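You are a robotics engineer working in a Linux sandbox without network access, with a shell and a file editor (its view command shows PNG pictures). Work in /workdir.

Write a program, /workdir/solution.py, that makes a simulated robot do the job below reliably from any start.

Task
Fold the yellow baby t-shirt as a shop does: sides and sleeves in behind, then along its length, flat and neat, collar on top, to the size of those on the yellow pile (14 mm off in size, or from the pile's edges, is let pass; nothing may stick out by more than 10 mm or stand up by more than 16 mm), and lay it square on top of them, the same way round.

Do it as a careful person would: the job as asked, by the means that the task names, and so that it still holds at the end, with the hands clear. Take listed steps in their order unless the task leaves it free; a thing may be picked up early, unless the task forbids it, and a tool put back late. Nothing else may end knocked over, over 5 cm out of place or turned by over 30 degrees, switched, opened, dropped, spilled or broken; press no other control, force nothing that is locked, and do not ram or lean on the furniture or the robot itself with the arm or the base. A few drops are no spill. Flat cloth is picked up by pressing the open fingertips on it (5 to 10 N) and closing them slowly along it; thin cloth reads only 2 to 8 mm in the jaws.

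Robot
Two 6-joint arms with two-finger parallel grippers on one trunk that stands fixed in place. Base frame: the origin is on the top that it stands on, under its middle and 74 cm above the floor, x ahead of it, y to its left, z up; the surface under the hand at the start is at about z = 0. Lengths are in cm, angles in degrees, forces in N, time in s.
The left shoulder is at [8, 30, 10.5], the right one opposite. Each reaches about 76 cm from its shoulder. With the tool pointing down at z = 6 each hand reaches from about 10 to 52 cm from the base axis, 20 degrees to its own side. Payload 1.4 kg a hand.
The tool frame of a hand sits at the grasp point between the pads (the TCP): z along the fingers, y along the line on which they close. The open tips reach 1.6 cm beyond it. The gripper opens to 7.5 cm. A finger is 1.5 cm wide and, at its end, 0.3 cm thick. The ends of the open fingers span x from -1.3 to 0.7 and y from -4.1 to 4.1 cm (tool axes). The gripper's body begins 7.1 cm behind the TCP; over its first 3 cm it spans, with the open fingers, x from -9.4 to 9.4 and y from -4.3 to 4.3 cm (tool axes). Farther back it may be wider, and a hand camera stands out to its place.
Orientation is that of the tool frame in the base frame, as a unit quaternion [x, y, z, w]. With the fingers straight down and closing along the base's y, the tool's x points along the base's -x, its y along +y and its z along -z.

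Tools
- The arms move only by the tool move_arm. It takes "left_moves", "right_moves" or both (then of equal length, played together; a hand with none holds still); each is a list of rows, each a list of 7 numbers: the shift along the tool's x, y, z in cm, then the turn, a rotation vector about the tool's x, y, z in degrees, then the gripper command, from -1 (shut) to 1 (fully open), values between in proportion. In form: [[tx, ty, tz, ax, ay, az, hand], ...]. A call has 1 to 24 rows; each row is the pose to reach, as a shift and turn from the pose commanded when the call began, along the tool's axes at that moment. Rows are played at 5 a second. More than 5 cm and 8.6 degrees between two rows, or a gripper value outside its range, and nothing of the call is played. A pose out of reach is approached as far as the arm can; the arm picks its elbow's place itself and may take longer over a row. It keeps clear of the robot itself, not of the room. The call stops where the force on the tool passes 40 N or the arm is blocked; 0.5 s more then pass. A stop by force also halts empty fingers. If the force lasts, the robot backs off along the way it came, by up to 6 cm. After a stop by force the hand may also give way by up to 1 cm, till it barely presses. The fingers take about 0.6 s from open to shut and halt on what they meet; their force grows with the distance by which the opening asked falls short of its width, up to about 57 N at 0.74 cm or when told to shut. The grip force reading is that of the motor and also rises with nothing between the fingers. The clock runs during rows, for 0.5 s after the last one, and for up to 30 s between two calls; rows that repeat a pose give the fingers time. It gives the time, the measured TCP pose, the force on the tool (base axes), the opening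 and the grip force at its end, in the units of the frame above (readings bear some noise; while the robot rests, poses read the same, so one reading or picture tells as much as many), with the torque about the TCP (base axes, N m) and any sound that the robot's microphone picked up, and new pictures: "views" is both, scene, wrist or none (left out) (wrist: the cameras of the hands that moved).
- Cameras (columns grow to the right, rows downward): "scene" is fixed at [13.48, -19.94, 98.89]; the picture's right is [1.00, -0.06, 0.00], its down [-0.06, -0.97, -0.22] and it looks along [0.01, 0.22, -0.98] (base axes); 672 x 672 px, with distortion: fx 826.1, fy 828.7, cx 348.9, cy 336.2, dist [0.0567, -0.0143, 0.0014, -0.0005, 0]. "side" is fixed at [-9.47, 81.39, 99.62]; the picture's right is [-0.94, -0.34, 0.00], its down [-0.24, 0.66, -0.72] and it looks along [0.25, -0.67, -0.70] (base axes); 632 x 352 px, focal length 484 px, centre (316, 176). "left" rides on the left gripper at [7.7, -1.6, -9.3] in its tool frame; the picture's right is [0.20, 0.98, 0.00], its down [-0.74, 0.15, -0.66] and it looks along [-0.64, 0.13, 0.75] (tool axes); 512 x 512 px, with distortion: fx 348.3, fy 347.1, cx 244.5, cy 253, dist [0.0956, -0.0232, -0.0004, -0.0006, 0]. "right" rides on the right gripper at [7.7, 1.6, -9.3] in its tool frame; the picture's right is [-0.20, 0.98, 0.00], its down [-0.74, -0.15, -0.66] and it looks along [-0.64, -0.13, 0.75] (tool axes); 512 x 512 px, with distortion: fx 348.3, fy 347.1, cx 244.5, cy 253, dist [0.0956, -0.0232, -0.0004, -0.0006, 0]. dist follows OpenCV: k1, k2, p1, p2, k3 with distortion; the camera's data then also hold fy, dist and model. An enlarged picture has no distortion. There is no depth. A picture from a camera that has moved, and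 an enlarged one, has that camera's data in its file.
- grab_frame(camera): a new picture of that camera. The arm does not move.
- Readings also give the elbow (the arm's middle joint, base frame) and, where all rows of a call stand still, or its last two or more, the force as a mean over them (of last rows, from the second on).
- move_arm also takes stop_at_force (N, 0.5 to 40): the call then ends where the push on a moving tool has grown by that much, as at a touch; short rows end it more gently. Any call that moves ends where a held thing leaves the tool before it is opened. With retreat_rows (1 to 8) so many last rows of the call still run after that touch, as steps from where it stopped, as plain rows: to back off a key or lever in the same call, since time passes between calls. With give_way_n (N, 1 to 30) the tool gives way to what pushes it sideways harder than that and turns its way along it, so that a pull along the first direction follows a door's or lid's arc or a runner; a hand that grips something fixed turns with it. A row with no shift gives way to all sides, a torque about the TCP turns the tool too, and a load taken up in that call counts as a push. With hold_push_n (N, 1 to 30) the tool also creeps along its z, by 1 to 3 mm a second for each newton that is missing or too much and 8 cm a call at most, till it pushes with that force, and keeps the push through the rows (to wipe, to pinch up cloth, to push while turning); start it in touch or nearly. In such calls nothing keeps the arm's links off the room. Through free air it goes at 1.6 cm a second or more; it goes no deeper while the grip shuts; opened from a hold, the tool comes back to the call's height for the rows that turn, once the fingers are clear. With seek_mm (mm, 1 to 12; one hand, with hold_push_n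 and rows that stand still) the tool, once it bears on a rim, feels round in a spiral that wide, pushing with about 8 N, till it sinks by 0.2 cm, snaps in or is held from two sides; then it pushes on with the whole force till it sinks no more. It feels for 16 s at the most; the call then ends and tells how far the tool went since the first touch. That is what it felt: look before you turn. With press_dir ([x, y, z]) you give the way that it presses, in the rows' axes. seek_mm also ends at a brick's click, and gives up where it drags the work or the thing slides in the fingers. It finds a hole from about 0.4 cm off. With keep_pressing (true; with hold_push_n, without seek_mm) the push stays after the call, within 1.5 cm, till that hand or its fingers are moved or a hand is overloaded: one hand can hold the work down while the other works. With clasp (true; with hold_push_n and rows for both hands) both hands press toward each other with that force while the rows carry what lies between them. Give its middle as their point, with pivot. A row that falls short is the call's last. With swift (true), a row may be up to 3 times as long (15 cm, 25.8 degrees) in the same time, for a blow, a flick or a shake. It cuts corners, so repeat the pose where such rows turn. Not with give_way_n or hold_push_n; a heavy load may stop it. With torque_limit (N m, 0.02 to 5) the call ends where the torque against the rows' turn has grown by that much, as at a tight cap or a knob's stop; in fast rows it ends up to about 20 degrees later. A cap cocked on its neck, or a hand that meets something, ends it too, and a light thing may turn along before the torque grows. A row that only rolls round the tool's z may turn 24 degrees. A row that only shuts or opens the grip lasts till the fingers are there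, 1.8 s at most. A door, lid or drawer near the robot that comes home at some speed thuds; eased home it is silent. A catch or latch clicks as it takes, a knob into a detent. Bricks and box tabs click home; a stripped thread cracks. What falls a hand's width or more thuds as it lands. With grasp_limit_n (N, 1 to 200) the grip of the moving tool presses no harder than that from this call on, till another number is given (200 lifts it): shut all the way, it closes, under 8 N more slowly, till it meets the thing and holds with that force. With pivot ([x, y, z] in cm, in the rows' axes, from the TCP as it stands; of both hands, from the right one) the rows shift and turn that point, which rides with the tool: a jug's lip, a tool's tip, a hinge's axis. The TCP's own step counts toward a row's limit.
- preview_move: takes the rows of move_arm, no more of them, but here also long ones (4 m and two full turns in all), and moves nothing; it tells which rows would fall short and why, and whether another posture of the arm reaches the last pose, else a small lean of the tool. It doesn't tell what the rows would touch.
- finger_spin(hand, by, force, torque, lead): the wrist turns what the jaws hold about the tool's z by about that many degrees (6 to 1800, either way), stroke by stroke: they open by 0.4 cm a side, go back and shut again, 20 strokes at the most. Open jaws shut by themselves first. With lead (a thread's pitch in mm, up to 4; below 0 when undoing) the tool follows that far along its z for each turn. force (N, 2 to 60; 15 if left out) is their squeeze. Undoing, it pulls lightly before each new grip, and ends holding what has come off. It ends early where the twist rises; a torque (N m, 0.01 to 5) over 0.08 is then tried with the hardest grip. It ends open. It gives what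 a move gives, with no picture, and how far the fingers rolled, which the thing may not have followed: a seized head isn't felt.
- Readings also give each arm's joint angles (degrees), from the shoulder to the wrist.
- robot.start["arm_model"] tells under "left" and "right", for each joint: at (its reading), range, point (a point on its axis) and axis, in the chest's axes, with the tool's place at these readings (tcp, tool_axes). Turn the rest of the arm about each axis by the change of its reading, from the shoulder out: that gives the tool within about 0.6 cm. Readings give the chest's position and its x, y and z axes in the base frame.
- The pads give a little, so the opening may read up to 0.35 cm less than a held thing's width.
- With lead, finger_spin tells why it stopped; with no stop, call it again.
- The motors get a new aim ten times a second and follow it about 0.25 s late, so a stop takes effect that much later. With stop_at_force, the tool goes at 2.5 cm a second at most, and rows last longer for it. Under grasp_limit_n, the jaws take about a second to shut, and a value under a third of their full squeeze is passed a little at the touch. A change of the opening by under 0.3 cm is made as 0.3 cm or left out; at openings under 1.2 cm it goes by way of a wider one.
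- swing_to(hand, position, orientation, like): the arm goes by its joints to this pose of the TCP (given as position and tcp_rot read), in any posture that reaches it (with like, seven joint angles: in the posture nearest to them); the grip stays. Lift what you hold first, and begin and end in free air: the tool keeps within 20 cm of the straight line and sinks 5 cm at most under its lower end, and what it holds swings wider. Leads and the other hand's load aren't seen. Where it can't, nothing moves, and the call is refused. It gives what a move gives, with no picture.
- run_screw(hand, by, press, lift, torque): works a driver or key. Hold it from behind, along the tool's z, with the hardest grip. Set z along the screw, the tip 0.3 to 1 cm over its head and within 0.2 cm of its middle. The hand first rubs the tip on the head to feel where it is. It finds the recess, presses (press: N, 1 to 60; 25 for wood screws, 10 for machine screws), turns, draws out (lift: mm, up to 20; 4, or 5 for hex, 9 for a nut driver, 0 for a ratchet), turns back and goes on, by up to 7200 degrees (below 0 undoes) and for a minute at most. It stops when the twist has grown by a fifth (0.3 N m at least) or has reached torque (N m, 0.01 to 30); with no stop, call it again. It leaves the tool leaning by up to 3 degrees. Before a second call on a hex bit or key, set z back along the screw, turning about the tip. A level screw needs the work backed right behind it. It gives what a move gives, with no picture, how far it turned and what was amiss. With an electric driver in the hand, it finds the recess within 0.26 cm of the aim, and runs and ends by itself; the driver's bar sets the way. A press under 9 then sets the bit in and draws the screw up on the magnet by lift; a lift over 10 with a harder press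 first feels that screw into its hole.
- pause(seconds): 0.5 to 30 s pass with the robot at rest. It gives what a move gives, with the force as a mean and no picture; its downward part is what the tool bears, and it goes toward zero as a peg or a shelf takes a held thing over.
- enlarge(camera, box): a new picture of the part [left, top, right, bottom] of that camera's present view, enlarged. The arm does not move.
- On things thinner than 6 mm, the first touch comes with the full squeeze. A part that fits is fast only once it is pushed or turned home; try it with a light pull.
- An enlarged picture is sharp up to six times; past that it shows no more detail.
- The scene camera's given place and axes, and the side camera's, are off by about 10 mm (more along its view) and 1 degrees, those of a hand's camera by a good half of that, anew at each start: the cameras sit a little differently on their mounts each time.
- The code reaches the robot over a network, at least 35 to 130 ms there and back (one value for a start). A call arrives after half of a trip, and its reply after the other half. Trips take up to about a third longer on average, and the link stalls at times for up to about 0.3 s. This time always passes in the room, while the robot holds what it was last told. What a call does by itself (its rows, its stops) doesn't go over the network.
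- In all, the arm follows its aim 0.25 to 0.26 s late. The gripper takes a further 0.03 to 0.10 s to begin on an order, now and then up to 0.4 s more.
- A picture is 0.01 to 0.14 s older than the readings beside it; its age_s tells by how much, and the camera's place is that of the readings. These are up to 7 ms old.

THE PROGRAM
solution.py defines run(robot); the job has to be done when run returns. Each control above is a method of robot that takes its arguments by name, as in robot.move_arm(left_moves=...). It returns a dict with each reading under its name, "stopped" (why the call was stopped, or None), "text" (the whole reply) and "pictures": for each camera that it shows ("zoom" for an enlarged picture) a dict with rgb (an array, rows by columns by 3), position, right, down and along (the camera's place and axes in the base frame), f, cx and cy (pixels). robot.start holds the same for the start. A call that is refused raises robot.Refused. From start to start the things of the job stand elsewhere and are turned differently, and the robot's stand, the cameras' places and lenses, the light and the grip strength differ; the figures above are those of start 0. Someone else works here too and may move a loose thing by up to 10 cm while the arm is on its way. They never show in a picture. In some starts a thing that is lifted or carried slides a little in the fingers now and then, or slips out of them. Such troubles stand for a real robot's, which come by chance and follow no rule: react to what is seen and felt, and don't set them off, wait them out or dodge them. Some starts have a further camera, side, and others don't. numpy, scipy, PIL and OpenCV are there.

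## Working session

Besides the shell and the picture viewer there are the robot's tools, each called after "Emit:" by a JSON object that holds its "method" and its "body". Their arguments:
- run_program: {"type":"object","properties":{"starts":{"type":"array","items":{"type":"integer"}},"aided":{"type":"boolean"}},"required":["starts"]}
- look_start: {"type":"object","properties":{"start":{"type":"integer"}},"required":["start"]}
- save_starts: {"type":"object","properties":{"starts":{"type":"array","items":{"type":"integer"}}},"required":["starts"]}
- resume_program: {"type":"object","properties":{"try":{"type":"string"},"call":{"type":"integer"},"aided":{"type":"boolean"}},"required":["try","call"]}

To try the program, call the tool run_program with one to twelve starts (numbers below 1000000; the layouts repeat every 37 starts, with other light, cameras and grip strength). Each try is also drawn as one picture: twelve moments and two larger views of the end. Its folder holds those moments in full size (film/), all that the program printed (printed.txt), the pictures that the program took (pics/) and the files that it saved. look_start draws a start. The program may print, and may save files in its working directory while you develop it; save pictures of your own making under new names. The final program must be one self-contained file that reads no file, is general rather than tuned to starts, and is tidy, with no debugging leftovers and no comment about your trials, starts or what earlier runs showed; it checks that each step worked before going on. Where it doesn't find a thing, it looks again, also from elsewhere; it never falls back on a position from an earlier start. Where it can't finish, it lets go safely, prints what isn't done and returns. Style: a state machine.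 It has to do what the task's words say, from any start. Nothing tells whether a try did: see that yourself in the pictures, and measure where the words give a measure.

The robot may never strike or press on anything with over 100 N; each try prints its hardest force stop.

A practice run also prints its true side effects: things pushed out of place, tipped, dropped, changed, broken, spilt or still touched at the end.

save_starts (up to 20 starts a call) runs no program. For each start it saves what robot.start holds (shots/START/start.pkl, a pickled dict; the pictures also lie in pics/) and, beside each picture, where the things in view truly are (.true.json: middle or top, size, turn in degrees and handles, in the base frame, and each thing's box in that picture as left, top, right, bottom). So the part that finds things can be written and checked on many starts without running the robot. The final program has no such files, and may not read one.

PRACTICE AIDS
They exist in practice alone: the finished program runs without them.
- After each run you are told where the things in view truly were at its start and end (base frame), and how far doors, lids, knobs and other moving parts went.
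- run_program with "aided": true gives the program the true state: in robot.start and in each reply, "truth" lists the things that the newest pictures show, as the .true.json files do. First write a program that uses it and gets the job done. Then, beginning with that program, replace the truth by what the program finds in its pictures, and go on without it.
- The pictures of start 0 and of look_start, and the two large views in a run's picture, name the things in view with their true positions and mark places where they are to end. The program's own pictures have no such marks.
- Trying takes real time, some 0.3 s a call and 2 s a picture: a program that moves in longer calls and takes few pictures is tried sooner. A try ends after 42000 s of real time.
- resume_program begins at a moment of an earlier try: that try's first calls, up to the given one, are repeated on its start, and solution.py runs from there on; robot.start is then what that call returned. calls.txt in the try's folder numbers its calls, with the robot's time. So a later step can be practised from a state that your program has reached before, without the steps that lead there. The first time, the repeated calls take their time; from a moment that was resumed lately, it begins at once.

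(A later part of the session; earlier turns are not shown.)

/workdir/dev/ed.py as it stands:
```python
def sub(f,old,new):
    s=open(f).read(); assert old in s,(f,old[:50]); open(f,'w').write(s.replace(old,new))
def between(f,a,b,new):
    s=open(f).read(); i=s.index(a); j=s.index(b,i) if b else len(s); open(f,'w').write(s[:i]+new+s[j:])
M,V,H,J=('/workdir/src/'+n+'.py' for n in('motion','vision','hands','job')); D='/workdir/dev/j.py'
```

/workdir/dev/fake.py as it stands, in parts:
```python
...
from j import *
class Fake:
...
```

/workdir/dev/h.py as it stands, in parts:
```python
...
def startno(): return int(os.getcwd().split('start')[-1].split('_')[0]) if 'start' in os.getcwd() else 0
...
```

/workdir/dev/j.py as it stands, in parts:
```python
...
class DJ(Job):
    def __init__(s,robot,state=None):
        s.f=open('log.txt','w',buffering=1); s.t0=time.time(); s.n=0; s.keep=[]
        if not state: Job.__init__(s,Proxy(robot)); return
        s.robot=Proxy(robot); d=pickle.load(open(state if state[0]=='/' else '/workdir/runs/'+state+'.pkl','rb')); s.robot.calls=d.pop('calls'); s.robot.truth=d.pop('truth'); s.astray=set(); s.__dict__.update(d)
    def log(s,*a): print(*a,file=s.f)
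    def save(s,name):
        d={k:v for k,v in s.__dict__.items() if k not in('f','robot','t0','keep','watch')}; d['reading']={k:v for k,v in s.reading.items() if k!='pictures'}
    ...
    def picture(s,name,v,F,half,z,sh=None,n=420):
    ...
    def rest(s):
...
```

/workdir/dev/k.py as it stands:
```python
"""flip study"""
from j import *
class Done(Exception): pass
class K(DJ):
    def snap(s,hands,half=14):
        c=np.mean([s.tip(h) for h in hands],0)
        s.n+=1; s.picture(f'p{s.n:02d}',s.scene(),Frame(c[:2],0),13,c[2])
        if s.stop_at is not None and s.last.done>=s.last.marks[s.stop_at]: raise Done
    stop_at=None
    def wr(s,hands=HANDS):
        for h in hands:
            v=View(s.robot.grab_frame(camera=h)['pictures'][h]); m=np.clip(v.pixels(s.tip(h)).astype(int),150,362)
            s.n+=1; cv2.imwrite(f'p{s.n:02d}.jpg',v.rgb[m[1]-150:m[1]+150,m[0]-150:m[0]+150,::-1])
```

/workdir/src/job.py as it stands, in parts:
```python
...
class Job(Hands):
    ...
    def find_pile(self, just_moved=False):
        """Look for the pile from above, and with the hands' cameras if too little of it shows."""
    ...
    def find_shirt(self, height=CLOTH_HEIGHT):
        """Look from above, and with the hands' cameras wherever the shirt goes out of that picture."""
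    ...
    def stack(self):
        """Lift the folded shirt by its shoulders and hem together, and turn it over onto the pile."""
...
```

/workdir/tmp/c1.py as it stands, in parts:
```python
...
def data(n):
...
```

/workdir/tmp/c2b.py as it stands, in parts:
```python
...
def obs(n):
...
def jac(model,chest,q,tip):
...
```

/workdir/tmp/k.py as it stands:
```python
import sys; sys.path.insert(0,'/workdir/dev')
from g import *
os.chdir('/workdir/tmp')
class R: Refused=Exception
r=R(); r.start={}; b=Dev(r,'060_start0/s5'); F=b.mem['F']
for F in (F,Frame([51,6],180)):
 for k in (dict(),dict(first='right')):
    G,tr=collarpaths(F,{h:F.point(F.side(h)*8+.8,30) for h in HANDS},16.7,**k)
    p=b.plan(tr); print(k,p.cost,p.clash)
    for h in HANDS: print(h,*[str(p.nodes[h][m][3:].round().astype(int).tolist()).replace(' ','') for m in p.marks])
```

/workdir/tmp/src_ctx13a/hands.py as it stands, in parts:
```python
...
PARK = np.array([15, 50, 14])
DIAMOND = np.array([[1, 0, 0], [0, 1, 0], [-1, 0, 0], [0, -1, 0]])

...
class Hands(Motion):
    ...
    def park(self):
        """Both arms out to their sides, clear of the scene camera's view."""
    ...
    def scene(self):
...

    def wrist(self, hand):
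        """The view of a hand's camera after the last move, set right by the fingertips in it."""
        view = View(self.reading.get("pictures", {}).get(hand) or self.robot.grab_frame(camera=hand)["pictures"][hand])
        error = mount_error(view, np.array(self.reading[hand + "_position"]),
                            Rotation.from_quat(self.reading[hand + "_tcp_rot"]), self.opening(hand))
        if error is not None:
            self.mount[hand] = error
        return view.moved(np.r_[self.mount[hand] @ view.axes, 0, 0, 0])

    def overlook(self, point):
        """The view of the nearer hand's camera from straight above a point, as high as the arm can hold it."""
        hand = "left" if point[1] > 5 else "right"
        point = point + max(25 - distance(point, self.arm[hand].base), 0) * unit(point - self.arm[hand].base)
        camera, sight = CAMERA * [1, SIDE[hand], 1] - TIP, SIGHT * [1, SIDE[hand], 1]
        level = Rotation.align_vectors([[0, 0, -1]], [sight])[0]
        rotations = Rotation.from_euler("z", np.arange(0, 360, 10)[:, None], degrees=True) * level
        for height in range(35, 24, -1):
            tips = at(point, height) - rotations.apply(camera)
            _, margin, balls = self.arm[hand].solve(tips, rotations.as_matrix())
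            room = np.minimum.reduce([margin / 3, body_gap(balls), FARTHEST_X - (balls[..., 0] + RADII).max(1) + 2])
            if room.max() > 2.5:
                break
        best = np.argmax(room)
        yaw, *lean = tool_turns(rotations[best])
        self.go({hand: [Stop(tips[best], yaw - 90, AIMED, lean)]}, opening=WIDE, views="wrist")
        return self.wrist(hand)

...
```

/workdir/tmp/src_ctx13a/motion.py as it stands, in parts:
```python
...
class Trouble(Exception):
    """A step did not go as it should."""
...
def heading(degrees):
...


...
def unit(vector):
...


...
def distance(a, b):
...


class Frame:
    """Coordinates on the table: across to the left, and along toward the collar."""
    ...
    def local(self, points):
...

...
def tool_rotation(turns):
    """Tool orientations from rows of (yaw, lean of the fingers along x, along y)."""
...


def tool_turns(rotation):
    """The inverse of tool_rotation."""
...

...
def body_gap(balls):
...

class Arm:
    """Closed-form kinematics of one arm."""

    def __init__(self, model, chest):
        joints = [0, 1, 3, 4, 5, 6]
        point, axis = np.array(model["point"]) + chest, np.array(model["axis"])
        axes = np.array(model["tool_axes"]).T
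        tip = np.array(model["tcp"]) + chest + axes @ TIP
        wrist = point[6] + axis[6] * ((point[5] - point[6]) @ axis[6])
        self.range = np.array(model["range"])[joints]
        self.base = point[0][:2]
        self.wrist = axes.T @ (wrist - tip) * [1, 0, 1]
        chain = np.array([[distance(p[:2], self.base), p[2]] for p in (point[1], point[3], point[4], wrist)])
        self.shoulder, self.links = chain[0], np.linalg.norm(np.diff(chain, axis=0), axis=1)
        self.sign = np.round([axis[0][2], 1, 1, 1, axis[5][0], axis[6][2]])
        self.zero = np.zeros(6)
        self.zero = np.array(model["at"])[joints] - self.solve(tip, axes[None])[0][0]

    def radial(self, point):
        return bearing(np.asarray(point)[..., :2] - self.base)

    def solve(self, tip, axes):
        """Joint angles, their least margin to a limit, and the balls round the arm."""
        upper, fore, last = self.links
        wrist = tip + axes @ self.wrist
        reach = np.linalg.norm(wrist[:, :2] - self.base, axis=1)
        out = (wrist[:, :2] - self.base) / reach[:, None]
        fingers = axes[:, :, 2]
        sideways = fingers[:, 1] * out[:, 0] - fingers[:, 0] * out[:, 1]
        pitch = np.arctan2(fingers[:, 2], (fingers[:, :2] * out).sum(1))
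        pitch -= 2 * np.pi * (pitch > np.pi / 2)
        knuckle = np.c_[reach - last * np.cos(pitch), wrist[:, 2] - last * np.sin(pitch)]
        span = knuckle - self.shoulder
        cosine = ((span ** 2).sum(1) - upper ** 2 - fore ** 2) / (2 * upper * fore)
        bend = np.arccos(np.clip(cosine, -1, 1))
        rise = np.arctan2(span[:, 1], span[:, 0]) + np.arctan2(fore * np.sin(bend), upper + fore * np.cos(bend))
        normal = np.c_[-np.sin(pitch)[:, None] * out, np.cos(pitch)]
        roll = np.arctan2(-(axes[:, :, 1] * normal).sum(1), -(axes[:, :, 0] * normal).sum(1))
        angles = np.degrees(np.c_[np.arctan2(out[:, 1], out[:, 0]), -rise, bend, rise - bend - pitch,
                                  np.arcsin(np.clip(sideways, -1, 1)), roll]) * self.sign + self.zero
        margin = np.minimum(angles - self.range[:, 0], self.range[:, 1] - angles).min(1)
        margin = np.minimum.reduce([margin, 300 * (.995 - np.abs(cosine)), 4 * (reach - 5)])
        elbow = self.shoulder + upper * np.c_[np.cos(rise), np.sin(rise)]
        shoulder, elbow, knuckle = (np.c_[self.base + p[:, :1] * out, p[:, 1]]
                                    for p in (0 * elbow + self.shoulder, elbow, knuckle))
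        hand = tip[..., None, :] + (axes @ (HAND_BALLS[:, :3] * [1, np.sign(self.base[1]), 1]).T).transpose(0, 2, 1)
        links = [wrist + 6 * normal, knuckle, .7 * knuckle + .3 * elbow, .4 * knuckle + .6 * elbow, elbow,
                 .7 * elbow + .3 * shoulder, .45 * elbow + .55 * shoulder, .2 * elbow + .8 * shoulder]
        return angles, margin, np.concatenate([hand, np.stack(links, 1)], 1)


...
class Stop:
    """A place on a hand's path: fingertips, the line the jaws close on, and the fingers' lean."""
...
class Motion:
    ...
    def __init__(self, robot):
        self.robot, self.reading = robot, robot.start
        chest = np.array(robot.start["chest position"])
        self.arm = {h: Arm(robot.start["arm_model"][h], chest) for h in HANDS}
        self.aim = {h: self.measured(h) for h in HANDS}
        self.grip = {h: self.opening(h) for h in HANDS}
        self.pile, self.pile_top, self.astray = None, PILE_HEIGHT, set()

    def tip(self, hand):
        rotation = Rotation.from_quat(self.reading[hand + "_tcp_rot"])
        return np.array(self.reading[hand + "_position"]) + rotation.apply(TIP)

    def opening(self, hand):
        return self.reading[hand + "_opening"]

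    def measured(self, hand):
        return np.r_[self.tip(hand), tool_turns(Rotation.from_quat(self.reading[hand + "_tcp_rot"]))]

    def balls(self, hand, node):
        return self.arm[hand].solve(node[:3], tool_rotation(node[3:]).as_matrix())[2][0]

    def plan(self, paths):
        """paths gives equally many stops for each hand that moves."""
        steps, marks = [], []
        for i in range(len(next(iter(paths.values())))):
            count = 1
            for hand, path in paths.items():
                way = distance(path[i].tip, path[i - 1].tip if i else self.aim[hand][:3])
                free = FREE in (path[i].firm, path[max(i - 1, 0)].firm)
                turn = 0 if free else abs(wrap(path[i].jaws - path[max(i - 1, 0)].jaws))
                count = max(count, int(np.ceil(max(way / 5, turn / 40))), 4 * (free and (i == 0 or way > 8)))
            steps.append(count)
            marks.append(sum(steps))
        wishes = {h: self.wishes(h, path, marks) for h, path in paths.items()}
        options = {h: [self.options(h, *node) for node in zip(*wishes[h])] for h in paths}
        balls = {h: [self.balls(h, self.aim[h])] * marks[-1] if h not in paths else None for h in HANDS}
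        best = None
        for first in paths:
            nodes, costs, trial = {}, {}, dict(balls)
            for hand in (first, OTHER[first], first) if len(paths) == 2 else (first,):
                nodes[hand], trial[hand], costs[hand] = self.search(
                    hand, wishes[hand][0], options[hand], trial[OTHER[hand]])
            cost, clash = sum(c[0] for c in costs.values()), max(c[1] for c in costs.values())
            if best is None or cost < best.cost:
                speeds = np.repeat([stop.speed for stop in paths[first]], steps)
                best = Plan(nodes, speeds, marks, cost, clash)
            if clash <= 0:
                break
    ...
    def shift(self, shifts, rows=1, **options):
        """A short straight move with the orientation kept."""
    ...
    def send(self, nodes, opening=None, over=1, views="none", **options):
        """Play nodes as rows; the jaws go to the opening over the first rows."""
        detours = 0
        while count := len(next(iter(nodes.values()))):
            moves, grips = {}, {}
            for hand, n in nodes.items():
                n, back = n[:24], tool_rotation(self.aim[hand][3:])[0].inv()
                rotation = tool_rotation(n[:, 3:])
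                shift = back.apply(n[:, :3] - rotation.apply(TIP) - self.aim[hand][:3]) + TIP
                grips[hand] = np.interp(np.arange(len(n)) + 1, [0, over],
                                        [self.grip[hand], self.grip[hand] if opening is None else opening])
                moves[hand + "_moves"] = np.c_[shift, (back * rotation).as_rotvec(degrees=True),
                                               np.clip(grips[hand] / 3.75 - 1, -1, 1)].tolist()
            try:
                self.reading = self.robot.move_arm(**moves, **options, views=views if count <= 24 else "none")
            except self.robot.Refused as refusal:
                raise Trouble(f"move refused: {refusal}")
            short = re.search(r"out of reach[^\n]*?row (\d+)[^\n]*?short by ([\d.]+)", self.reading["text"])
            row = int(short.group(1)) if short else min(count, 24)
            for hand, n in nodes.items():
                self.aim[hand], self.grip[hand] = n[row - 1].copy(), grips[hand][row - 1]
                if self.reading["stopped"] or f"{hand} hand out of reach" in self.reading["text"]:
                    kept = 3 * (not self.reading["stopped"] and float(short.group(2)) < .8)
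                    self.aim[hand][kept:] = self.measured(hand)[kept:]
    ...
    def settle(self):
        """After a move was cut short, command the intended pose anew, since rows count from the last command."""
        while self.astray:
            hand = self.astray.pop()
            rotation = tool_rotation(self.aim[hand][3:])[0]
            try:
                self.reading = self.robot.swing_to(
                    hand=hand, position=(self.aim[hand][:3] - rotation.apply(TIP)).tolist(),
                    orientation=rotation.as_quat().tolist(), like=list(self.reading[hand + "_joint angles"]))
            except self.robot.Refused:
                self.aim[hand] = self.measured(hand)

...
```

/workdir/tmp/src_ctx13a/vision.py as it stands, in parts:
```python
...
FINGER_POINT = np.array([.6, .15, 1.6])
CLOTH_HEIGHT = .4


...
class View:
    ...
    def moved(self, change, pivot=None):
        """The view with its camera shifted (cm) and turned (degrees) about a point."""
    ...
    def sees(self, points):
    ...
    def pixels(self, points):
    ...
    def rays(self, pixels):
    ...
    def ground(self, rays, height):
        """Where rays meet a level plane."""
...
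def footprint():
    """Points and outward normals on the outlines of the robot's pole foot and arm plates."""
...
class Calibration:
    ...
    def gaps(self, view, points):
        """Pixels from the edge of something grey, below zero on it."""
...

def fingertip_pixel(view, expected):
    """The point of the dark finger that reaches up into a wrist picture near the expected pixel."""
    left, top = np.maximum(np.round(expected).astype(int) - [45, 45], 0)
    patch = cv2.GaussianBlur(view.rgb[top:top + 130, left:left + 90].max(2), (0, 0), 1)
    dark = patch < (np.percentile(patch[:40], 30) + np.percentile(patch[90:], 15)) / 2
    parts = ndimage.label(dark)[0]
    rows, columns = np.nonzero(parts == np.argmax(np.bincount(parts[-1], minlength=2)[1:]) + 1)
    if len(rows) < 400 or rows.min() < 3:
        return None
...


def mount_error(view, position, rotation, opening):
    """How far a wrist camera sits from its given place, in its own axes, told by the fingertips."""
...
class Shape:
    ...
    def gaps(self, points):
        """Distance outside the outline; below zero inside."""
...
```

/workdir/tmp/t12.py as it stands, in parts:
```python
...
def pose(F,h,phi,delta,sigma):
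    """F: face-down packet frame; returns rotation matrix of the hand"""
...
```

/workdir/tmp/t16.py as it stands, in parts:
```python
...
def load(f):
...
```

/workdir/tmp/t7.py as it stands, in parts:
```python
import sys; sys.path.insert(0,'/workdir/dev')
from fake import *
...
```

```bash
cd /workdir/tmp; cat > c4.py <<'E'
from c1 import *
T=[]
for n in (22,23):
    d,v=data(n); im=v.rgb.copy()
    x=np.arange(-10,22,.08); y=np.arange(45,-45,-.08); G=np.stack(np.meshgrid(x[::-1],y,[0],indexing='ij'),-1)[:,:,0]
    im=cv2.remap(v.rgb,v.pixels(G).astype(np.float32),None,cv2.INTER_LINEAR)
    for p in footprint()[0]: cv2.circle(im,(int((45-p[1])/.08),int((22-p[0])/.08)),1,(255,0,0),-1)
    T.append(im)
cv2.imwrite('a.jpg',np.vstack(T)[...,::-1])
E
python3 c4.py
```

```text
(no output)
```

View /workdir/tmp/a.jpg

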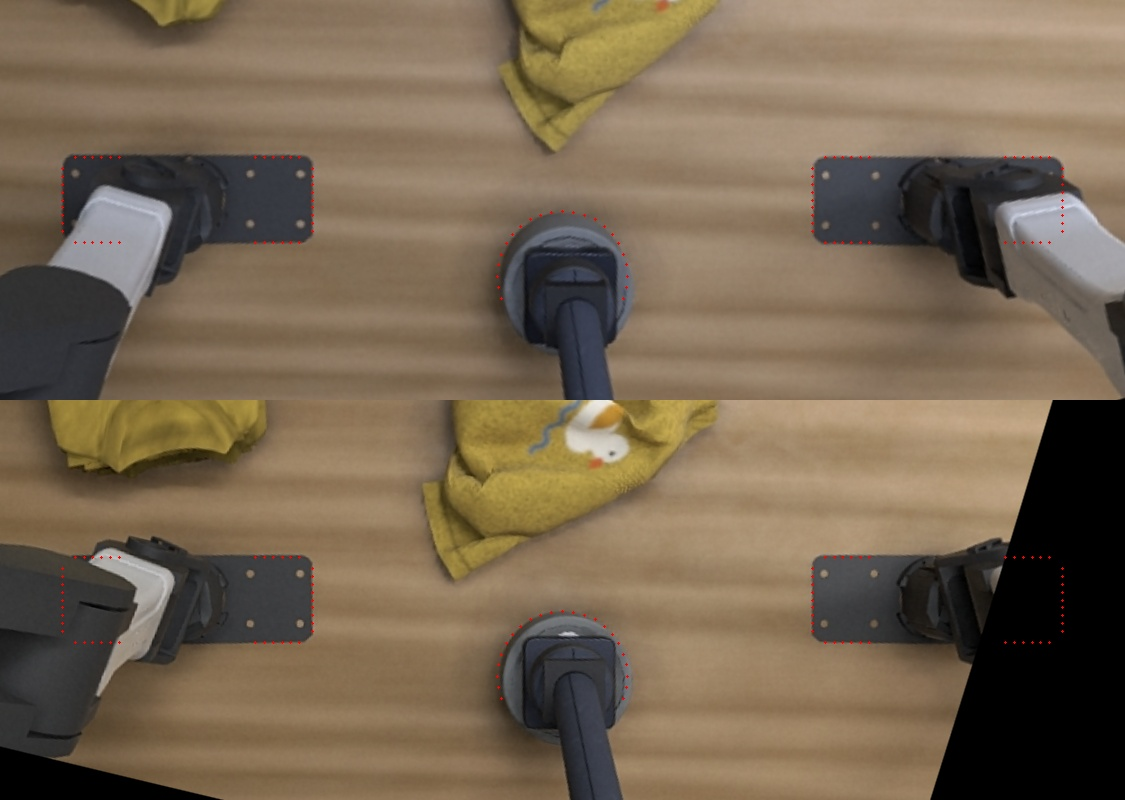

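```bash
cd /workdir/tmp; cat > c5.py <<'E'
from c2b import *
for n,h in((22,'right'),(23,'right'),(23,'left'),(28,'left'),(27,'left')):
        d,v,O=obs(n)
        m=d['model'][h]; ch=A(d['chest']); o=O[h]; Js=A([jac(m,ch,q,t) for q,t,R,s in o]); T=A([x[1] for x in o]); S=A([x[3] for x in o]); Q=A([x[0] for x in o])[:,[0,1,3,4,5,6]]
        J0=jac(m,ch,A(m['at']),A(m['tcp'])+ch); dQ=Q-A(m['at'])[[0,1,3,4,5,6]]
        sc=v.lens[0,0]/(v.position[2]-9); print(n,h)
        mul=lambda J,p:np.einsum('njk,nj->nk',J,p+0*Q)
        for name,f,k,pr in(('offs-J0',lambda p:mul(Js-J0,p),6,[4]*6),('offs',lambda p:mul(Js,p),6,[4]*6),('gains',lambda p:mul(Js,p*dQ/90),6,[6]*6),('offs+g1',lambda p:mul(Js,p[:6])+Js[:,0]*dQ[:,:1]*p[6]/90,7,[4]*6+[8]),('offs+g',lambda p:mul(Js,p[:6]+p[6:]*dQ/90),12,[4]*6+[6]*6)):
            r=optimize.least_squares(lambda p:np.r_[(v.pixels(T+f(p))-S).ravel()/sc/.25,p/pr],np.zeros(k),loss='soft_l1'); e=np.linalg.norm(v.pixels(T+f(r.x))-S,axis=1)/sc
            print('    ',name,r.x.round(1),'median %.2f p80 %.2f cost %.0f'%(np.median(e),np.percentile(e,80),r.cost))
        if n==22:
            E=v.ground(v.rays(S),9)-T[:,:2]
            for i in np.argsort(Q[:,0]):
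                rad=unit(T[i,:2]-[6,-30]); print(Q[i].round(),'r',round(distance(T[i,:2],[6,-30])),'xy',E[i].round(1),'rad,tan',round(E[i]@rad,1),round(E[i]@[-rad[1],rad[0]],1))
E
python3 c5.py
```

```text
22 right
     offs-J0 [ 0.5  0.8  0.2 -6.8  0.4  1.9] median 0.41 p80 0.78 cost 59
     offs [ 2.7 -9.1  1.2 -2.8 -2.3  8.3] median 0.98 p80 1.48 cost 101
     gains [  6.6   2.8  -2.4  -0.8   2.1 -17. ] median 0.69 p80 1.03 cost 72
     offs+g1 [-2.1  2.  -0.1  0.3 -1.9  7.1  7.8] median 0.67 p80 1.10 cost 80
     offs+g [ -1.6   1.6   4.2  -6.6  -3.5   1.6   6.   15.6  -0.1  -0.1   0.6 -16.9] median 0.47 p80 0.95 cost 63
[  4. -52. 157.  34.  66.  80.] r 23 xy [-0.7 -0.7] rad,tan -1.0 -0.2
[   6.   -8.  126.   42.   50. -104.] r 33 xy [-0.8 -0.4] rad,tan -0.9 -0.1
[ 16.   5. 116.  56.  50.  28.] r 28 xy [-0.4  0.3] rad,tan -0.1 0.5
[ 24. -24. 133.  41.  74.  26.] r 26 xy [-0.5  0.2] rad,tan -0.2 0.4
[ 26.  15.  96.  77.  49. -94.] r 32 xy [-3.2  2.2] rad,tan -0.9 3.7
[28. 20. 98. 57. 46.  3.] r 36 xy [-0.2  1.3] rad,tan 0.9 1.0
[30. 30. 78. 58. 51. -6.] r 43 xy [-4.3  1.1] rad,tan -2.3 3.8
[37. 20. 98. 50. 48. 24.] r 38 xy [-0.7  1. ] rad,tan 0.5 1.1
[ 40.  26.  86.  66.  48. -13.] r 37 xy [0.3 2.6] rad,tan 2.3 1.1
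[ 41. -15. 140.   8.  83. -88.] r 38 xy [-1.7  0.5] rad,tan -1.1 1.4
[ 41. -43. 143.  57.  51. -94.] r 21 xy [-1.7  0.8] rad,tan -0.0 1.8
[ 45. -10. 128.  26.  92. -71.] r 36 xy [-1.8  1.4] rad,tan -0.6 2.2
[ 51. -29. 142.  23.  72. -60.] r 30 xy [-2.2  1. ] rad,tan -0.4 2.4
[ 55.  -6. 130.  19. 107. -81.] r 38 xy [-1.9  1.1] rad,tan -0.7 2.1
[ 57. -43. 149.  29.  86.  51.] r 26 xy [-1.7  0.7] rad,tan 0.0 1.8
[ 57. -10. 128.  26.  93.  84.] r 37 xy [-1.4  1. ] rad,tan 0.3 1.7
[ 59.  -8. 125.  30.  87. -75.] r 36 xy [-2.3  1.9] rad,tan 0.2 3.0
[ 64.   4. 117.  58. 129. -19.] r 27 xy [-2.   2.3] rad,tan -0.2 3.0
[ 70.  41.  64.  72. 131. -15.] r 43 xy [-2.2  2.1] rad,tan 0.3 3.0
[ 83.  15. 103.  59. 137.  11.] r 33 xy [-2.7  2. ] rad,tan 0.4 3.3
[ 87.   4. 119.  72. 126. -17.] r 22 xy [-2.8  2.1] rad,tan 0.1 3.5
[ 98. -43. 149.  38. 114. -59.] r 23 xy [-3.5  1.4] rad,tan 0.1 3.8
23 right
     offs-J0 [ 0.1 -1.4  0.5 -3.  -0.7  1.1] median 0.19 p80 0.40 cost 33
     offs [ 0.1 -1.8  0.7 -0.7 -2.3 -0.3] median 0.38 p80 0.63 cost 41
     gains [ 2.5 -1.9 -0.8 -0.3  0.4 -5.9] median 0.26 p80 0.44 cost 33
     offs+g1 [-1.6  2.1  0.3 -0.4 -1.2  2.6  3.6] median 0.18 p80 0.39 cost 32
     offs+g [-2.4  5.7 -1.2  0.  -0.2  2.   5.   2.5  1.8  0.5  3.  -3. ] median 0.13 p80 0.34 cost 28
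23 left
     offs-J0 [ 0.4 -0.9  0.3  2.5  0.9 -0.2] median 0.21 p80 0.52 cost 10
     offs [-0.7  3.5 -1.9  2.6  1.9 -0.9] median 0.42 p80 0.57 cost 14
     gains [-3.3 -2.2  0.1 -0.3 -2.8 -4. ] median 0.20 p80 0.64 cost 11
     offs+g1 [ 0.2  5.1 -2.6  3.1  1.9 -0.7 -2.3] median 0.22 p80 0.42 cost 10
     offs+g [ 0.8  4.7 -2.9  3.3  1.7 -0.6 -3.3 -0.7 -0.1  0.4 -1.8 -5.2] median 0.24 p80 0.32 cost 9
28 left
     offs-J0 [-1.4  1.   2.   1.7 -1.4 -1.2] median 0.26 p80 0.56 cost 34
     offs [-2.6 -0.2  4.6 -5.5 -0.5 -0.5] median 0.45 p80 0.73 cost 36
     gains [-3.9 -4.3 -2.9 -5.2 -0.6 -5.3] median 0.26 p80 0.32 cost 32
     offs+g1 [-1.3 -0.6  4.  -4.6 -1.8 -2.4 -3.5] median 0.24 p80 0.58 cost 31
     offs+g [-1.6  0.4  3.  -3.9 -1.7 -2.5 -2.8  1.6 -0.9 -2.8  0.9 -5. ] median 0.17 p80 0.35 cost 29
27 left
     offs-J0 [-0.4  0.2 -0.7 -2.1 -0.9 -1.8] median 0.14 p80 0.20 cost 2
     offs [ 0.8 -1.5  0.5 -1.6 -1.7 -2.3] median 0.28 p80 0.45 cost 9
     gains [ 2.2 -5.3 -0.2  2.8  0.1 -3.7] median 0.23 p80 0.36 cost 7
     offs+g1 [-0.2 -0.5  2.1 -3.6 -0.4 -1.4  2.4] median 0.19 p80 0.28 cost 6
     offs+g [-1.7  2.4  0.2 -1.8 -0.9 -0.9  3.7 -0.9  2.6  2.8  2.  -2.5] median 0.12 p80 0.18 cost 3
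```

```bash
cd /workdir; cd tmp; cat > c6.py <<'E'
from c2b import *
def fk(m,ch,Q):
    J=[0,1,3,4,5,6]; P=(A(m['point'])+ch)[J]; X=A(m['axis'])[J]; R=Rotation.from_matrix(A(m['tool_axes']).T); t=A(m['tcp'])+ch+R.apply(TIP)
    for p,x,c in zip(P[::-1],X[::-1],(Q-A(m['at'])[J]).T[::-1]):
        T=Rotation.from_rotvec(x*c[:,None],degrees=True); t=p+T.apply(t-p); R=T*R
    return t,R
for n in(22,28):
    d,v=data(n); ch=A(d['chest'])
    for h in HANDS:
        D=[o for o in d['D'] if o['h']==h]; m=d['model'][h]; R=Rotation.from_quat([o['rot'] for o in D]); T=A([o['pos'] for o in D])+R.apply(TIP); Q=A([o['q'] for o in D])[:,[0,1,3,4,5,6]]
        t,r=fk(m,ch,Q); a=Arm(m,ch); q=a.solve(T,R.as_matrix())[0]; t2,r2=fk(m,ch,q)
        print(n,h,'fk(read q)',np.abs(t-T).max(0).round(2),np.degrees((r*R.inv()).magnitude().max()).round(2),'fk(ik)',np.abs(t2-T).max(0).round(2),np.degrees((r2*R.inv()).magnitude().max()).round(2),'ik-q',np.abs(q-Q).max(0).round(1))
# pose design
h='left'; m=d['model'][h]; a=Arm(m,ch); J0=jac(m,ch,A(m['at']),A(m['tcp'])+ch); full=lambda q:np.insert(q,2,0)
def rows(tip,turn):
    R=tool_rotation(turn); q,mg,b=a.solve(A(tip,float),R.as_matrix()); return np.c_[(jac(m,ch,full(q[0]),A(tip,float))-J0).T,np.eye(3)],mg[0],body_gap(b)[0],(b[0,2:12,2]-RADII[2:12]).min(),(b[0,:,0]+RADII).max()
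W=[((10,8,0),(180,0,-34)),((10,12,0),(-90,0,0)),((42,12,0),(0,0,0)),((35,19,0),(0,0,0)),((35,0,0),(0,0,0)),((42,5,7),(0,0,-60)),((14,5,7),(180,0,-60)),((25,0,0),(-60,0,0))]
def judge(S):
    H=np.diag(1/A([1,1.5,1.5,3.5,2,2,.25,.25,.25])**2); info=[]
    for (x,y),l,lean in S:
        az=a.radial(A([x,y]))+l; G,*rest=rows((x,y,11),(az,*(lean*heading(az)))); info.append(np.round(rest).tolist())
        Pm=np.c_[np.eye(2),(A([x,y])-[20,0])/90]; H+=(Pm@G).T@(Pm@G)/.25**2
    C=np.linalg.inv(H); print(info); print(np.sqrt(np.diag(C)).round(1),[np.sqrt(np.diag(G@C@G.T)).round(2).tolist() for G in (rows(*w)[0] for w in W)])
judge([(p,l,45) for p in((40,10),(27,0),(15,8)) for l in(-70,0,70)])
judge([(p,l,45) for p in((38,12),(30,-4),(16,6)) for l in(-100,0,100)])
E
python3 c6.py
```

```text
22 left fk(read q) [0.04 0.06 0.06] 0.19 fk(ik) [0.   0.   0.01] 0.01 ik-q [0.1 0.1 0.2 0.2 0.1 0.2]
22 right fk(read q) [0.05 0.05 0.08] 0.22 fk(ik) [0.   0.   0.01] 0.0 ik-q [0.1 0.2 0.2 0.2 0.2 0.2]
28 left fk(read q) [0.06 0.05 0.05] 0.18 fk(ik) [0.   0.   0.01] 0.01 ik-q [0.1 0.2 0.1 0.2 0.1 0.2]
28 right fk(read q) [0.06 0.05 0.08] 0.19 fk(ik) [0. 0. 0.] 0.01 ik-q [0.2 0.1 0.2 0.2 0.1 0.2]
[[19.0, 27.0, 12.0, 52.0], [56.0, 17.0, 12.0, 43.0], [19.0, 24.0, 12.0, 44.0], [20.0, 20.0, 12.0, 41.0], [50.0, 13.0, 12.0, 32.0], [20.0, 10.0, 12.0, 29.0], [13.0, 11.0, 12.0, 31.0], [34.0, 1.0, 12.0, 20.0], [13.0, 1.0, 12.0, 16.0]]
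[0.5 1.5 1.2 1.3 0.9 1.2 0.2 0.2 0.2] [[0.16, 0.35, 0.44], [0.19, 0.36, 0.47], [0.28, 0.18, 0.29], [0.33, 0.18, 0.25], [0.23, 0.22, 0.31], [0.24, 0.19, 0.38], [0.14, 0.16, 0.38], [0.18, 0.27, 0.24]]
[[-14.0, 26.0, 12.0, 54.0], [50.0, 14.0, 12.0, 41.0], [-14.0, 26.0, 12.0, 43.0], [-26.0, 25.0, 12.0, 47.0], [60.0, 16.0, 12.0, 35.0], [-26.0, 12.0, 12.0, 34.0], [-10.0, 14.0, 12.0, 33.0], [35.0, 3.0, 12.0, 21.0], [-10.0, 3.0, 12.0, 19.0]]
[0.4 1.5 0.9 1.  0.7 1.1 0.2 0.2 0.2] [[0.17, 0.34, 0.42], [0.2, 0.35, 0.47], [0.29, 0.18, 0.29], [0.33, 0.17, 0.25], [0.23, 0.23, 0.31], [0.2, 0.17, 0.36], [0.14, 0.16, 0.36], [0.19, 0.28, 0.24]]
```

```bash
cd /workdir && cat > tmp/e.py <<'E'
import sys; sys.path.insert(0,'/workdir/dev')
from ed import *
between(M,'''class Arm:''','''    def radial(self''','''class Arm:
    """Closed-form kinematics of one arm, whose joints may stand at offsets from their readings."""

    def __init__(self, model, chest):
        joints = [0, 1, 3, 4, 5, 6]
        self.point, self.axis = (np.array(model["point"]) + chest)[joints], np.array(model["axis"])[joints]
        self.range, self.at = np.array(model["range"])[joints], np.array(model["at"])[joints]
        axes, point, axis = np.array(model["tool_axes"]).T, self.point, self.axis
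        self.tip, self.rotation = np.array(model["tcp"]) + chest + axes @ TIP, Rotation.from_matrix(axes)
        wrist = point[5] + axis[5] * ((point[4] - point[5]) @ axis[5])
        self.base, self.wrist = point[0][:2], axes.T @ (wrist - self.tip) * [1, 0, 1]
        chain = np.array([[distance(p[:2], self.base), p[2]] for p in (*point[1:4], wrist)])
        self.shoulder, self.links = chain[0], np.linalg.norm(np.diff(chain, axis=0), axis=1)
        self.sign = np.round([axis[0][2], 1, 1, 1, axis[4][0], axis[5][2]])
        self.zero, self.offsets, self.shift = np.zeros(6), np.zeros(6), np.zeros(3)
        self.zero = self.at - self.solve(self.tip, axes[None])[0][0]

    def with_errors(self, errors):
        """This arm with six joint offsets, and with its fingertips off by the other three errors at the first pose."""
        arm = copy.copy(self)
        arm.offsets = errors[:6]
        arm.shift = self.tip + errors[6:] - arm.forward(self.at[None])[0][0]
        return arm

    def forward(self, angles):
        """The fingertips and the tool's orientation at rows of joint readings."""
        tip, rotation = self.tip, self.rotation
        for point, axis, change in zip(self.point[::-1], self.axis[::-1], (angles + self.offsets - self.at).T[::-1]):
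            turn = Rotation.from_rotvec(np.outer(change, axis), degrees=True)
            tip, rotation = point + turn.apply(tip - point), turn * rotation
        return tip + self.shift, rotation

''')
sub(M,'''        """Joint angles, their least''','''        """Joint readings, their least''')
sub(M,"wrist = tip + axes @ self.wrist","wrist = tip - self.shift + axes @ self.wrist")
sub(M,"roll]) * self.sign + self.zero\n","roll]) * self.sign + self.zero - self.offsets\n")
sub(M,'''        self.arm = {h: Arm(robot.start["arm_model"][h], chest) for h in HANDS}
''','''        self.model = {h: Arm(robot.start["arm_model"][h], chest) for h in HANDS}
        self.arm = dict(self.model)
''')
between(M,'''    def tip(self, hand):''','''    def balls(self''','''    def opening(self, hand):
        return self.reading[hand + "_opening"]

    def read_pose(self, hand):
        rotation = Rotation.from_quat([self.reading[hand + "_tcp_rot"]])
        return np.array(self.reading[hand + "_position"]) + rotation.apply(TIP), rotation

    def joints(self, hand):
        tip, rotation = self.read_pose(hand)
        return self.model[hand].solve(tip, rotation.as_matrix())[0]

    def true_node(self, hand, joints):
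        tip, rotation = self.arm[hand].forward(joints)
        return np.r_[tip[0], tool_turns(rotation[0])]

    def measured(self, hand):
        return self.true_node(hand, self.joints(hand))

    def tip(self, hand):
        return self.measured(hand)[:3]

    def commands(self, hand, nodes):
        """The TCP places and orientations to ask for, so that the hand truly gets to these nodes."""
        joints = self.arm[hand].solve(nodes[:, :3], tool_rotation(nodes[:, 3:]).as_matrix())[0]
        tips, rotations = self.model[hand].forward(joints)
        return tips - rotations.apply(TIP), rotations

    def correct(self, hand, errors):
        """From now on, allow for these errors of an arm."""
        aim = self.aim[hand]
        joints = self.arm[hand].solve(aim[:3], tool_rotation(aim[3:]).as_matrix())[0]
        self.arm[hand] = self.model[hand].with_errors(errors)
        self.aim[hand] = self.true_node(hand, joints)

''')
between(M,'''                n, back = n[:24], tool_rotation''','''            try:
                self.reading = self.robot.move_arm''','''                places, rotations = self.commands(hand, np.vstack([self.aim[hand], n[:24]]))
                back = rotations[0].inv()
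                grips[hand] = np.interp(np.arange(1, len(places)), [0, over],
                                        [self.grip[hand], self.grip[hand] if opening is None else opening])
                moves[hand + "_moves"] = np.c_[back.apply(places[1:] - places[0]),
                                               (back * rotations[1:]).as_rotvec(degrees=True),
                                               np.clip(grips[hand] / 3.75 - 1, -1, 1)].tolist()
''')
between(M,'''            rotation = tool_rotation(self.aim[hand][3:])[0]
            try:''','''            except self.robot.Refused:
                self.aim[hand] = self.measured''','''            places, rotations = self.commands(hand, self.aim[hand][None])
            try:
                self.reading = self.robot.swing_to(
                    hand=hand, position=places[0].tolist(), orientation=rotations[0].as_quat().tolist(),
                    like=list(self.reading[hand + "_joint angles"]))
''')
sub(V,'''def fingertip_pixel(view''','''def sighted_tip(view, empty, tip, fingers):
    """The point of the shut fingers in a scene picture: the foremost pixels that are darker than without the hand."""
    expected = view.pixels(tip)
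    way = unit(expected - view.pixels(tip - fingers))
    now, before = (cv2.GaussianBlur(v.rgb[..., 0].astype(np.float32), (0, 0), .6) for v in (view, empty))
    dark = np.argwhere(ndimage.binary_opening(now < .55 * before))[:, ::-1]
    dark = dark[np.linalg.norm(dark - expected, axis=1) < 50]
    if len(dark) < 50:
        return None
    behind = (dark @ way).max() - dark @ way
    point = dark[behind < 1].mean(0)
    middle = dark[(behind < 5) & (np.linalg.norm(dark - point, axis=1) < 16)].mean(0)
    return middle + way * ((point - middle) @ way)


def arm_errors(model, view, joints, pixels):
    """The errors of an arm that best explain where its fingertips were sighted, and how many sightings agree."""
    def misses(errors):
        tips, rotations = model.with_errors(errors).forward(joints)
        return (view.pixels(tips + rotations.apply(SIGHTED_POINT)) - pixels) / 2

    errors = optimize.least_squares(lambda e: np.r_[np.arcsinh(misses(e).ravel()), e / USUAL_ERRORS], np.zeros(9)).x
    return errors, np.sum(np.linalg.norm(misses(errors), axis=1) < 3)


def fingertip_pixel(view''')
sub(V,'''CLOTH_HEIGHT = .4
''','''SIGHTED_POINT = np.array([0, 0, 0])
USUAL_ERRORS = np.array([1, 1.5, 1.5, 3.5, 2, 2, .25, .25, .25])
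CLOTH_HEIGHT = .4
''')
sub(H,'''    def wrist(self, hand):''','''    def calibrate(self, hand):
        """Show the shut fingertips to the scene camera in several postures, to learn the errors of the arm."""
        self.park()
        empty, joints, pixels = self.scene(), [], []
        for i, place in enumerate(SHOWING_PLACES * [1, SIDE[hand], 1]):
            for way in self.arm[hand].radial(place) + (-1) ** i * np.array([-65, 0, 65]):
                self.go({hand: [Stop(place, way - 90, AIMED, 45 * heading(way))]}, opening=0)
                tip, fingers = self.tip(hand), at(heading(way), -1)
                pixel = sighted_tip(self.scene(), empty, tip, fingers) if empty.sees(tip + 4 * DIAMOND) else None
                if pixel is not None:
                    joints.append(self.joints(hand)[0])
                    pixels.append(pixel)
        errors, agreeing = arm_errors(self.model[hand], empty, np.array(joints), pixels) if pixels else (None, 0)
        self.log("NOTE cal", hand[0], np.round(errors, 1), agreeing, len(pixels)); self.sightings = {**getattr(self, "sightings", {}), hand: (joints, pixels)}
        if agreeing < 4:
            raise Trouble(f"the {hand} fingertips are not seen")
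        self.correct(hand, errors)

    def wrist(self, hand):''')
between(H,'''        error = mount_error(view, np.array''','''    def overlook''','''        (tip, rotation), (true_tip, true_rotation) = self.read_pose(hand), self.arm[hand].forward(self.joints(hand))
        error = mount_error(view, tip[0] - rotation[0].apply(TIP), rotation[0], self.opening(hand))
        if error is not None:
            self.mount[hand] = error
        view = view.moved(np.r_[self.mount[hand] @ view.axes, 0, 0, 0])
        return view.moved(np.r_[true_tip[0] - tip[0], (true_rotation * rotation.inv())[0].as_rotvec(degrees=True)], tip[0])

''')
sub(H,'''DIAMOND = ''','''SHOWING_PLACES = np.array([[39, 12, 11], [31, -2, 11], [19, 7, 11]])
DIAMOND = ''')
sub(D,"s.astray=set(); s.__dict__.update(d)","""s.astray=set(); s.__dict__.update(d)
        if 'model' not in d:
            st=pickle.load(open(f'/workdir/shots/{startno()}/start.pkl','rb')); s.model={h:Arm(st['arm_model'][h],A(st['chest position'])) for h in HANDS}; s.arm=dict(s.model); s.pile_view=None; s.toward_robot=s.home.up[0]<0""")
E
python3 tmp/e.py; cat > solution.py <<'E'
import sys; sys.path.insert(0,'/workdir/dev')
from k import *
def run(robot):
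    b=K(robot); D=[]
    try:
        for h in HANDS: b.calibrate(h)
        b.park(); b.save('cal'); b.find_pile(); sh=b.find_shirt(); bg=b.scene()
        for h in HANDS:
            S=SIDE[h]
            for p,yaw,lean in(((11,9*S),180,(0,-34*S)),((11,13*S),-90*S,(0,0)),((24,17*S),-45*S,(0,0)),((41,12*S),0,(0,0)),((41,6*S),0,(0,-34*S)),((40,-3*S),-60*S,(0,0))):
                if sh.gaps(A(p,float))<2.5 or (np.abs(b.pile.local(p))-PILE_HALF).max()<7 or p[0]>bg.position[0]+100: continue
                try:
                    b.go({h:[Stop(at(p,8),yaw+90),Stop(at(p,2),yaw+90,LEVEL,lean)]},opening=0); b.n+=1
                    b.picture(f'p{b.n:02d}',b.scene(),Frame(b.tip(h)[:2],0),5,b.tip(h)[2],n=200)
                    b.shift({h:(0,0,-3.2)},rows=4); b.log('NOTE',h[0],p,'z',b.tip(h)[2].round(2),'read',b.read_pose(h)[0][0,2].round(2),'f',b.reading[h+'_force'][2]); b.shift({h:(0,0,9)},rows=3)
                except Trouble as e: b.log('TROUBLE',e)
            b.park()
    except Exception: b.log(traceback.format_exc()); print('CRASH')
    b.rest()
E
ls tmp/dry dev/fake.py; head -c 1500 tmp/t7.py
```

```text
dev/fake.py

tmp/dry:
log.txt
p01.jpg
spread_0.pkl
import sys; sys.path.insert(0,'/workdir/dev')
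from fake import *
def synth(pat,F,h=.4):
    m=Map([View(pickle.load(open('/workdir/shots/0/start.pkl','rb'))['pictures']['scene'])],h); m.labels[:]=TABLE; m.rgb[:]=(150,120,20)
    n=len(pat.points)//2; P=np.vstack([pat.points[:n],pat.points[n:][::-1]]); mask=np.zeros(GRID.shape[:2],np.uint8); cv2.fillPoly(mask,[cells(F.point(*P.T)).T[:,::-1].astype(np.int32)],1); return Shape(mask>0,m)
def last(n=1): return [l.strip()[5:40] for l in open('log.txt') if 'plan' in l][-n:]
def show(b,ix): return [[b.last.nodes[h][b.last.marks[i]][3:].round().astype(int).tolist() for i in ix] for h in b.last.nodes]
def T(name,f,ix=None):
    try: f(); print(name,last(),show(b,ix) if ix else '')
    except Trouble as e: print(name,e,last())
    b.park()
RECT=Pattern(('a',(0,-8.7),(8.1,-8.7)),('b',(8.1,-8.7),(8.1,8.7)),('c',(8.1,8.7),(0,8.7)))
b=DJ(Fake(28)); b.pile=b.home=Frame((26,33),170); b.edge=45; b.confirm=lambda s:None; b.offset=lambda h,s:0; b.find_pile=lambda **k:0
if __name__=='__main__':
  for x,y in((8,-3),(10,3)):
    F=b.place=Frame((x,y),0); b.park(); b.find_shirt=lambda *a:synth(FLAT,F); T('side',lambda:b.look_over()()); T('respread',b.spread,(1,))
    b.frame=Frame((45,y),180); b.shape=synth(FLAT,b.frame); T('turn',b.turn_over,(1,-3))
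    b.frame=F; b.find_shirt=lambda *a:synth(STRIP,F); T('pats',b.press_sides); T('length',b.fold_length,(1,2,5,-3))
  for s,base in((1,180),(-1,0)):
    for a in(-38,0,38):
      b.pile=Frame(STATION*[1
```

Emit:
{"method": "run_program", "body": {"starts": [22,27,28,23,17,33]}}

```text
start 22: the program ran to its end; ended at 32 s after 21 calls; force stops 0; side effects: none; picture: runs/107_start22/film.png
truly, at the start (base frame, cm): yellow baby t-shirt middle [24.3, -2.8, 1.7], its own corners (two of the hem, then the upper outer ends) [[23.6, -7.1, 0.2], [26.3, -4.0, 0.2], [16.2, 3.3, 0.2], [31.6, -0.7, 1.2]], the middle of its top edge [27.7, -10.9, 0.3], 35% lying open; folded baby t-shirt middle [30.1, 31.6, 5.0], turned 65.0 degrees; folded baby t-shirt middle [30.3, 32.9, 3.0], turned 66.0 degrees; folded baby t-shirt middle [29.6, 32.4, 1.0], turned 63.0 degrees; rose sample pack middle [25.0, -54.5, 1.2], turned 85.0 degrees; camomile sample pack middle [15.5, -54.5, 1.2], turned 92.0 degrees
truly, at the end (base frame, cm): yellow baby t-shirt middle [24.3, -2.8, 1.7], its own corners (two of the hem, then the upper outer ends) [[23.6, -7.1, 0.2], [26.3, -4.0, 0.2], [16.2, 3.3, 0.2], [31.6, -0.7, 1.2]], the middle of its top edge [27.7, -10.9, 0.3], 35% lying open; folded baby t-shirt middle [30.1, 31.6, 5.0], turned 65.0 degrees; folded baby t-shirt middle [30.3, 32.9, 3.0], turned 66.0 degrees; folded baby t-shirt middle [29.6, 32.4, 1.0], turned 63.0 degrees; aloe sample pack middle [34.5, -54.5, 1.2], turned 94.0 degrees; rose sample pack middle [25.0, -54.5, 1.2], turned 85.0 degrees; camomile sample pack middle [15.5, -54.5, 1.2], turned 92.0 degrees
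CRASH

start 27: the program ran to its end; ended at 61 s after 41 calls; force stops 0; side effects: none; picture: runs/107_start27/film.png
truly, at the start (base frame, cm): yellow baby t-shirt middle [17.8, 2.9, 1.7], its own corners (two of the hem, then the upper outer ends) [[21.2, 5.6, 0.2], [17.1, 5.1, 0.2], [19.8, -7.1, 0.2], [11.0, 6.1, 1.2]], the middle of its top edge [20.7, 11.2, 0.3], 35% lying open; folded baby t-shirt middle [31.0, -23.9, 5.0], turned -124.0 degrees; folded baby t-shirt middle [30.6, -24.7, 3.0], turned -123.0 degrees; folded baby t-shirt middle [31.4, -24.3, 1.0], turned -125.0 degrees
truly, at the end (base frame, cm): yellow baby t-shirt middle [17.8, 2.9, 1.7], its own corners (two of the hem, then the upper outer ends) [[21.2, 5.6, 0.2], [17.1, 5.1, 0.2], [19.8, -7.1, 0.2], [11.0, 6.1, 1.2]], the middle of its top edge [20.7, 11.2, 0.3], 35% lying open; folded baby t-shirt middle [31.0, -23.9, 5.0], turned -124.0 degrees; folded baby t-shirt middle [30.6, -24.7, 3.0], turned -123.0 degrees; folded baby t-shirt middle [31.4, -24.3, 1.0], turned -125.0 degrees; camomile sample pack middle [24.5, 54.5, 1.2], turned -88.0 degrees
CRASH

start 28: the program ran to its end; ended at 32 s after 21 calls; force stops 0; side effects: none; picture: runs/107_start28/film.png
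truly, at the start (base frame, cm): yellow baby t-shirt middle [16.7, 2.3, 1.7], its own corners (two of the hem, then the upper outer ends) [[14.9, -1.6, 0.2], [18.4, 0.6, 0.2], [10.6, 10.4, 0.2], [24.3, 2.4, 1.2]], the middle of its top edge [17.8, -6.4, 0.3], 34% lying open; folded baby t-shirt middle [25.1, 26.4, 5.0], turned 75.0 degrees; folded baby t-shirt middle [25.2, 28.0, 3.0], turned 76.0 degrees; folded baby t-shirt middle [24.5, 27.5, 1.0], turned 74.0 degrees
truly, at the end (base frame, cm): yellow baby t-shirt middle [16.7, 2.3, 1.7], its own corners (two of the hem, then the upper outer ends) [[14.9, -1.6, 0.2], [18.4, 0.6, 0.2], [10.6, 10.4, 0.2], [24.3, 2.4, 1.2]], the middle of its top edge [17.8, -6.4, 0.3], 34% lying open; folded baby t-shirt middle [25.1, 26.4, 5.0], turned 75.0 degrees; folded baby t-shirt middle [25.2, 28.0, 3.0], turned 76.0 degrees; folded baby t-shirt middle [24.5, 27.5, 1.0], turned 74.0 degrees
CRASH

start 23: the program ran to its end; ended at 31 s after 21 calls; force stops 0; side effects: none; picture: runs/107_start23/film.png
truly, at the start (base frame, cm): yellow baby t-shirt middle [20.3, 1.3, 1.7], its own corners (two of the hem, then the upper outer ends) [[18.5, -2.6, 0.2], [22.0, -0.4, 0.2], [14.2, 9.4, 0.2], [27.9, 1.4, 1.2]], the middle of its top edge [21.4, -7.4, 0.3], 34% lying open; folded baby t-shirt middle [24.9, 32.3, 5.0], turned 100.0 degrees; folded baby t-shirt middle [24.5, 32.4, 3.0], turned 101.0 degrees; folded baby t-shirt middle [24.1, 31.7, 1.0], turned 99.0 degrees
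truly, at the end (base frame, cm): yellow baby t-shirt middle [20.3, 1.3, 1.7], its own corners (two of the hem, then the upper outer ends) [[18.5, -2.6, 0.2], [22.0, -0.4, 0.2], [14.2, 9.4, 0.2], [27.9, 1.4, 1.2]], the middle of its top edge [21.4, -7.4, 0.3], 34% lying open; folded baby t-shirt middle [24.9, 32.3, 5.0], turned 100.0 degrees; folded baby t-shirt middle [24.5, 32.4, 3.0], turned 101.0 degrees; folded baby t-shirt middle [24.1, 31.7, 1.0], turned 99.0 degrees
CRASH

start 17: the program ran to its end; ended at 32 s after 21 calls; force stops 0; side effects: none; picture: runs/107_start17/film.png
truly, at the start (base frame, cm): yellow baby t-shirt middle [17.0, -0.8, 1.7], its own corners (two of the hem, then the upper outer ends) [[19.2, 3.0, 0.2], [15.5, 1.0, 0.2], [22.5, -9.3, 0.2], [9.5, -0.3, 1.2]], the middle of its top edge [16.7, 8.0, 0.3], 35% lying open; folded baby t-shirt middle [31.4, -22.9, 5.0], turned -54.0 degrees; folded baby t-shirt middle [31.8, -23.6, 3.0], turned -53.0 degrees; folded baby t-shirt middle [31.9, -22.8, 1.0], turned -56.0 degrees; camomile sample pack middle [24.5, 54.5, 1.2], turned -88.0 degrees
truly, at the end (base frame, cm): yellow baby t-shirt middle [17.0, -0.8, 1.7], its own corners (two of the hem, then the upper outer ends) [[19.2, 3.0, 0.2], [15.5, 1.0, 0.2], [22.5, -9.3, 0.2], [9.5, -0.3, 1.2]], the middle of its top edge [16.7, 8.0, 0.3], 35% lying open; folded baby t-shirt middle [31.4, -22.9, 5.0], turned -54.0 degrees; folded baby t-shirt middle [31.8, -23.6, 3.0], turned -53.0 degrees; folded baby t-shirt middle [31.9, -22.8, 1.0], turned -56.0 degrees; camomile sample pack middle [24.5, 54.5, 1.2], turned -88.0 degrees
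CRASH

start 33: the program ran to its end; ended at 31 s after 21 calls; force stops 0; side effects: none; picture: runs/107_start33/film.png
truly, at the start (base frame, cm): yellow baby t-shirt middle [19.8, -1.3, 1.7], its own corners (two of the hem, then the upper outer ends) [[22.7, 1.9, 0.2], [18.7, 0.8, 0.2], [23.5, -10.8, 0.2], [12.5, 0.7, 1.2]], the middle of its top edge [21.2, 7.3, 0.3], 34% lying open; folded baby t-shirt middle [30.9, -31.1, 5.0], turned -118.0 degrees; folded baby t-shirt middle [30.6, -32.2, 3.0], turned -117.0 degrees; folded baby t-shirt middle [31.4, -31.8, 1.0], turned -120.0 degrees
truly, at the end (base frame, cm): yellow baby t-shirt middle [19.8, -1.3, 1.7], its own corners (two of the hem, then the upper outer ends) [[22.7, 1.9, 0.2], [18.7, 0.8, 0.2], [23.5, -10.8, 0.2], [12.5, 0.7, 1.2]], the middle of its top edge [21.2, 7.3, 0.3], 34% lying open; folded baby t-shirt middle [30.9, -31.1, 5.0], turned -118.0 degrees; folded baby t-shirt middle [30.6, -32.2, 3.0], turned -117.0 degrees; folded baby t-shirt middle [31.4, -31.8, 1.0], turned -120.0 degrees
CRASH
```

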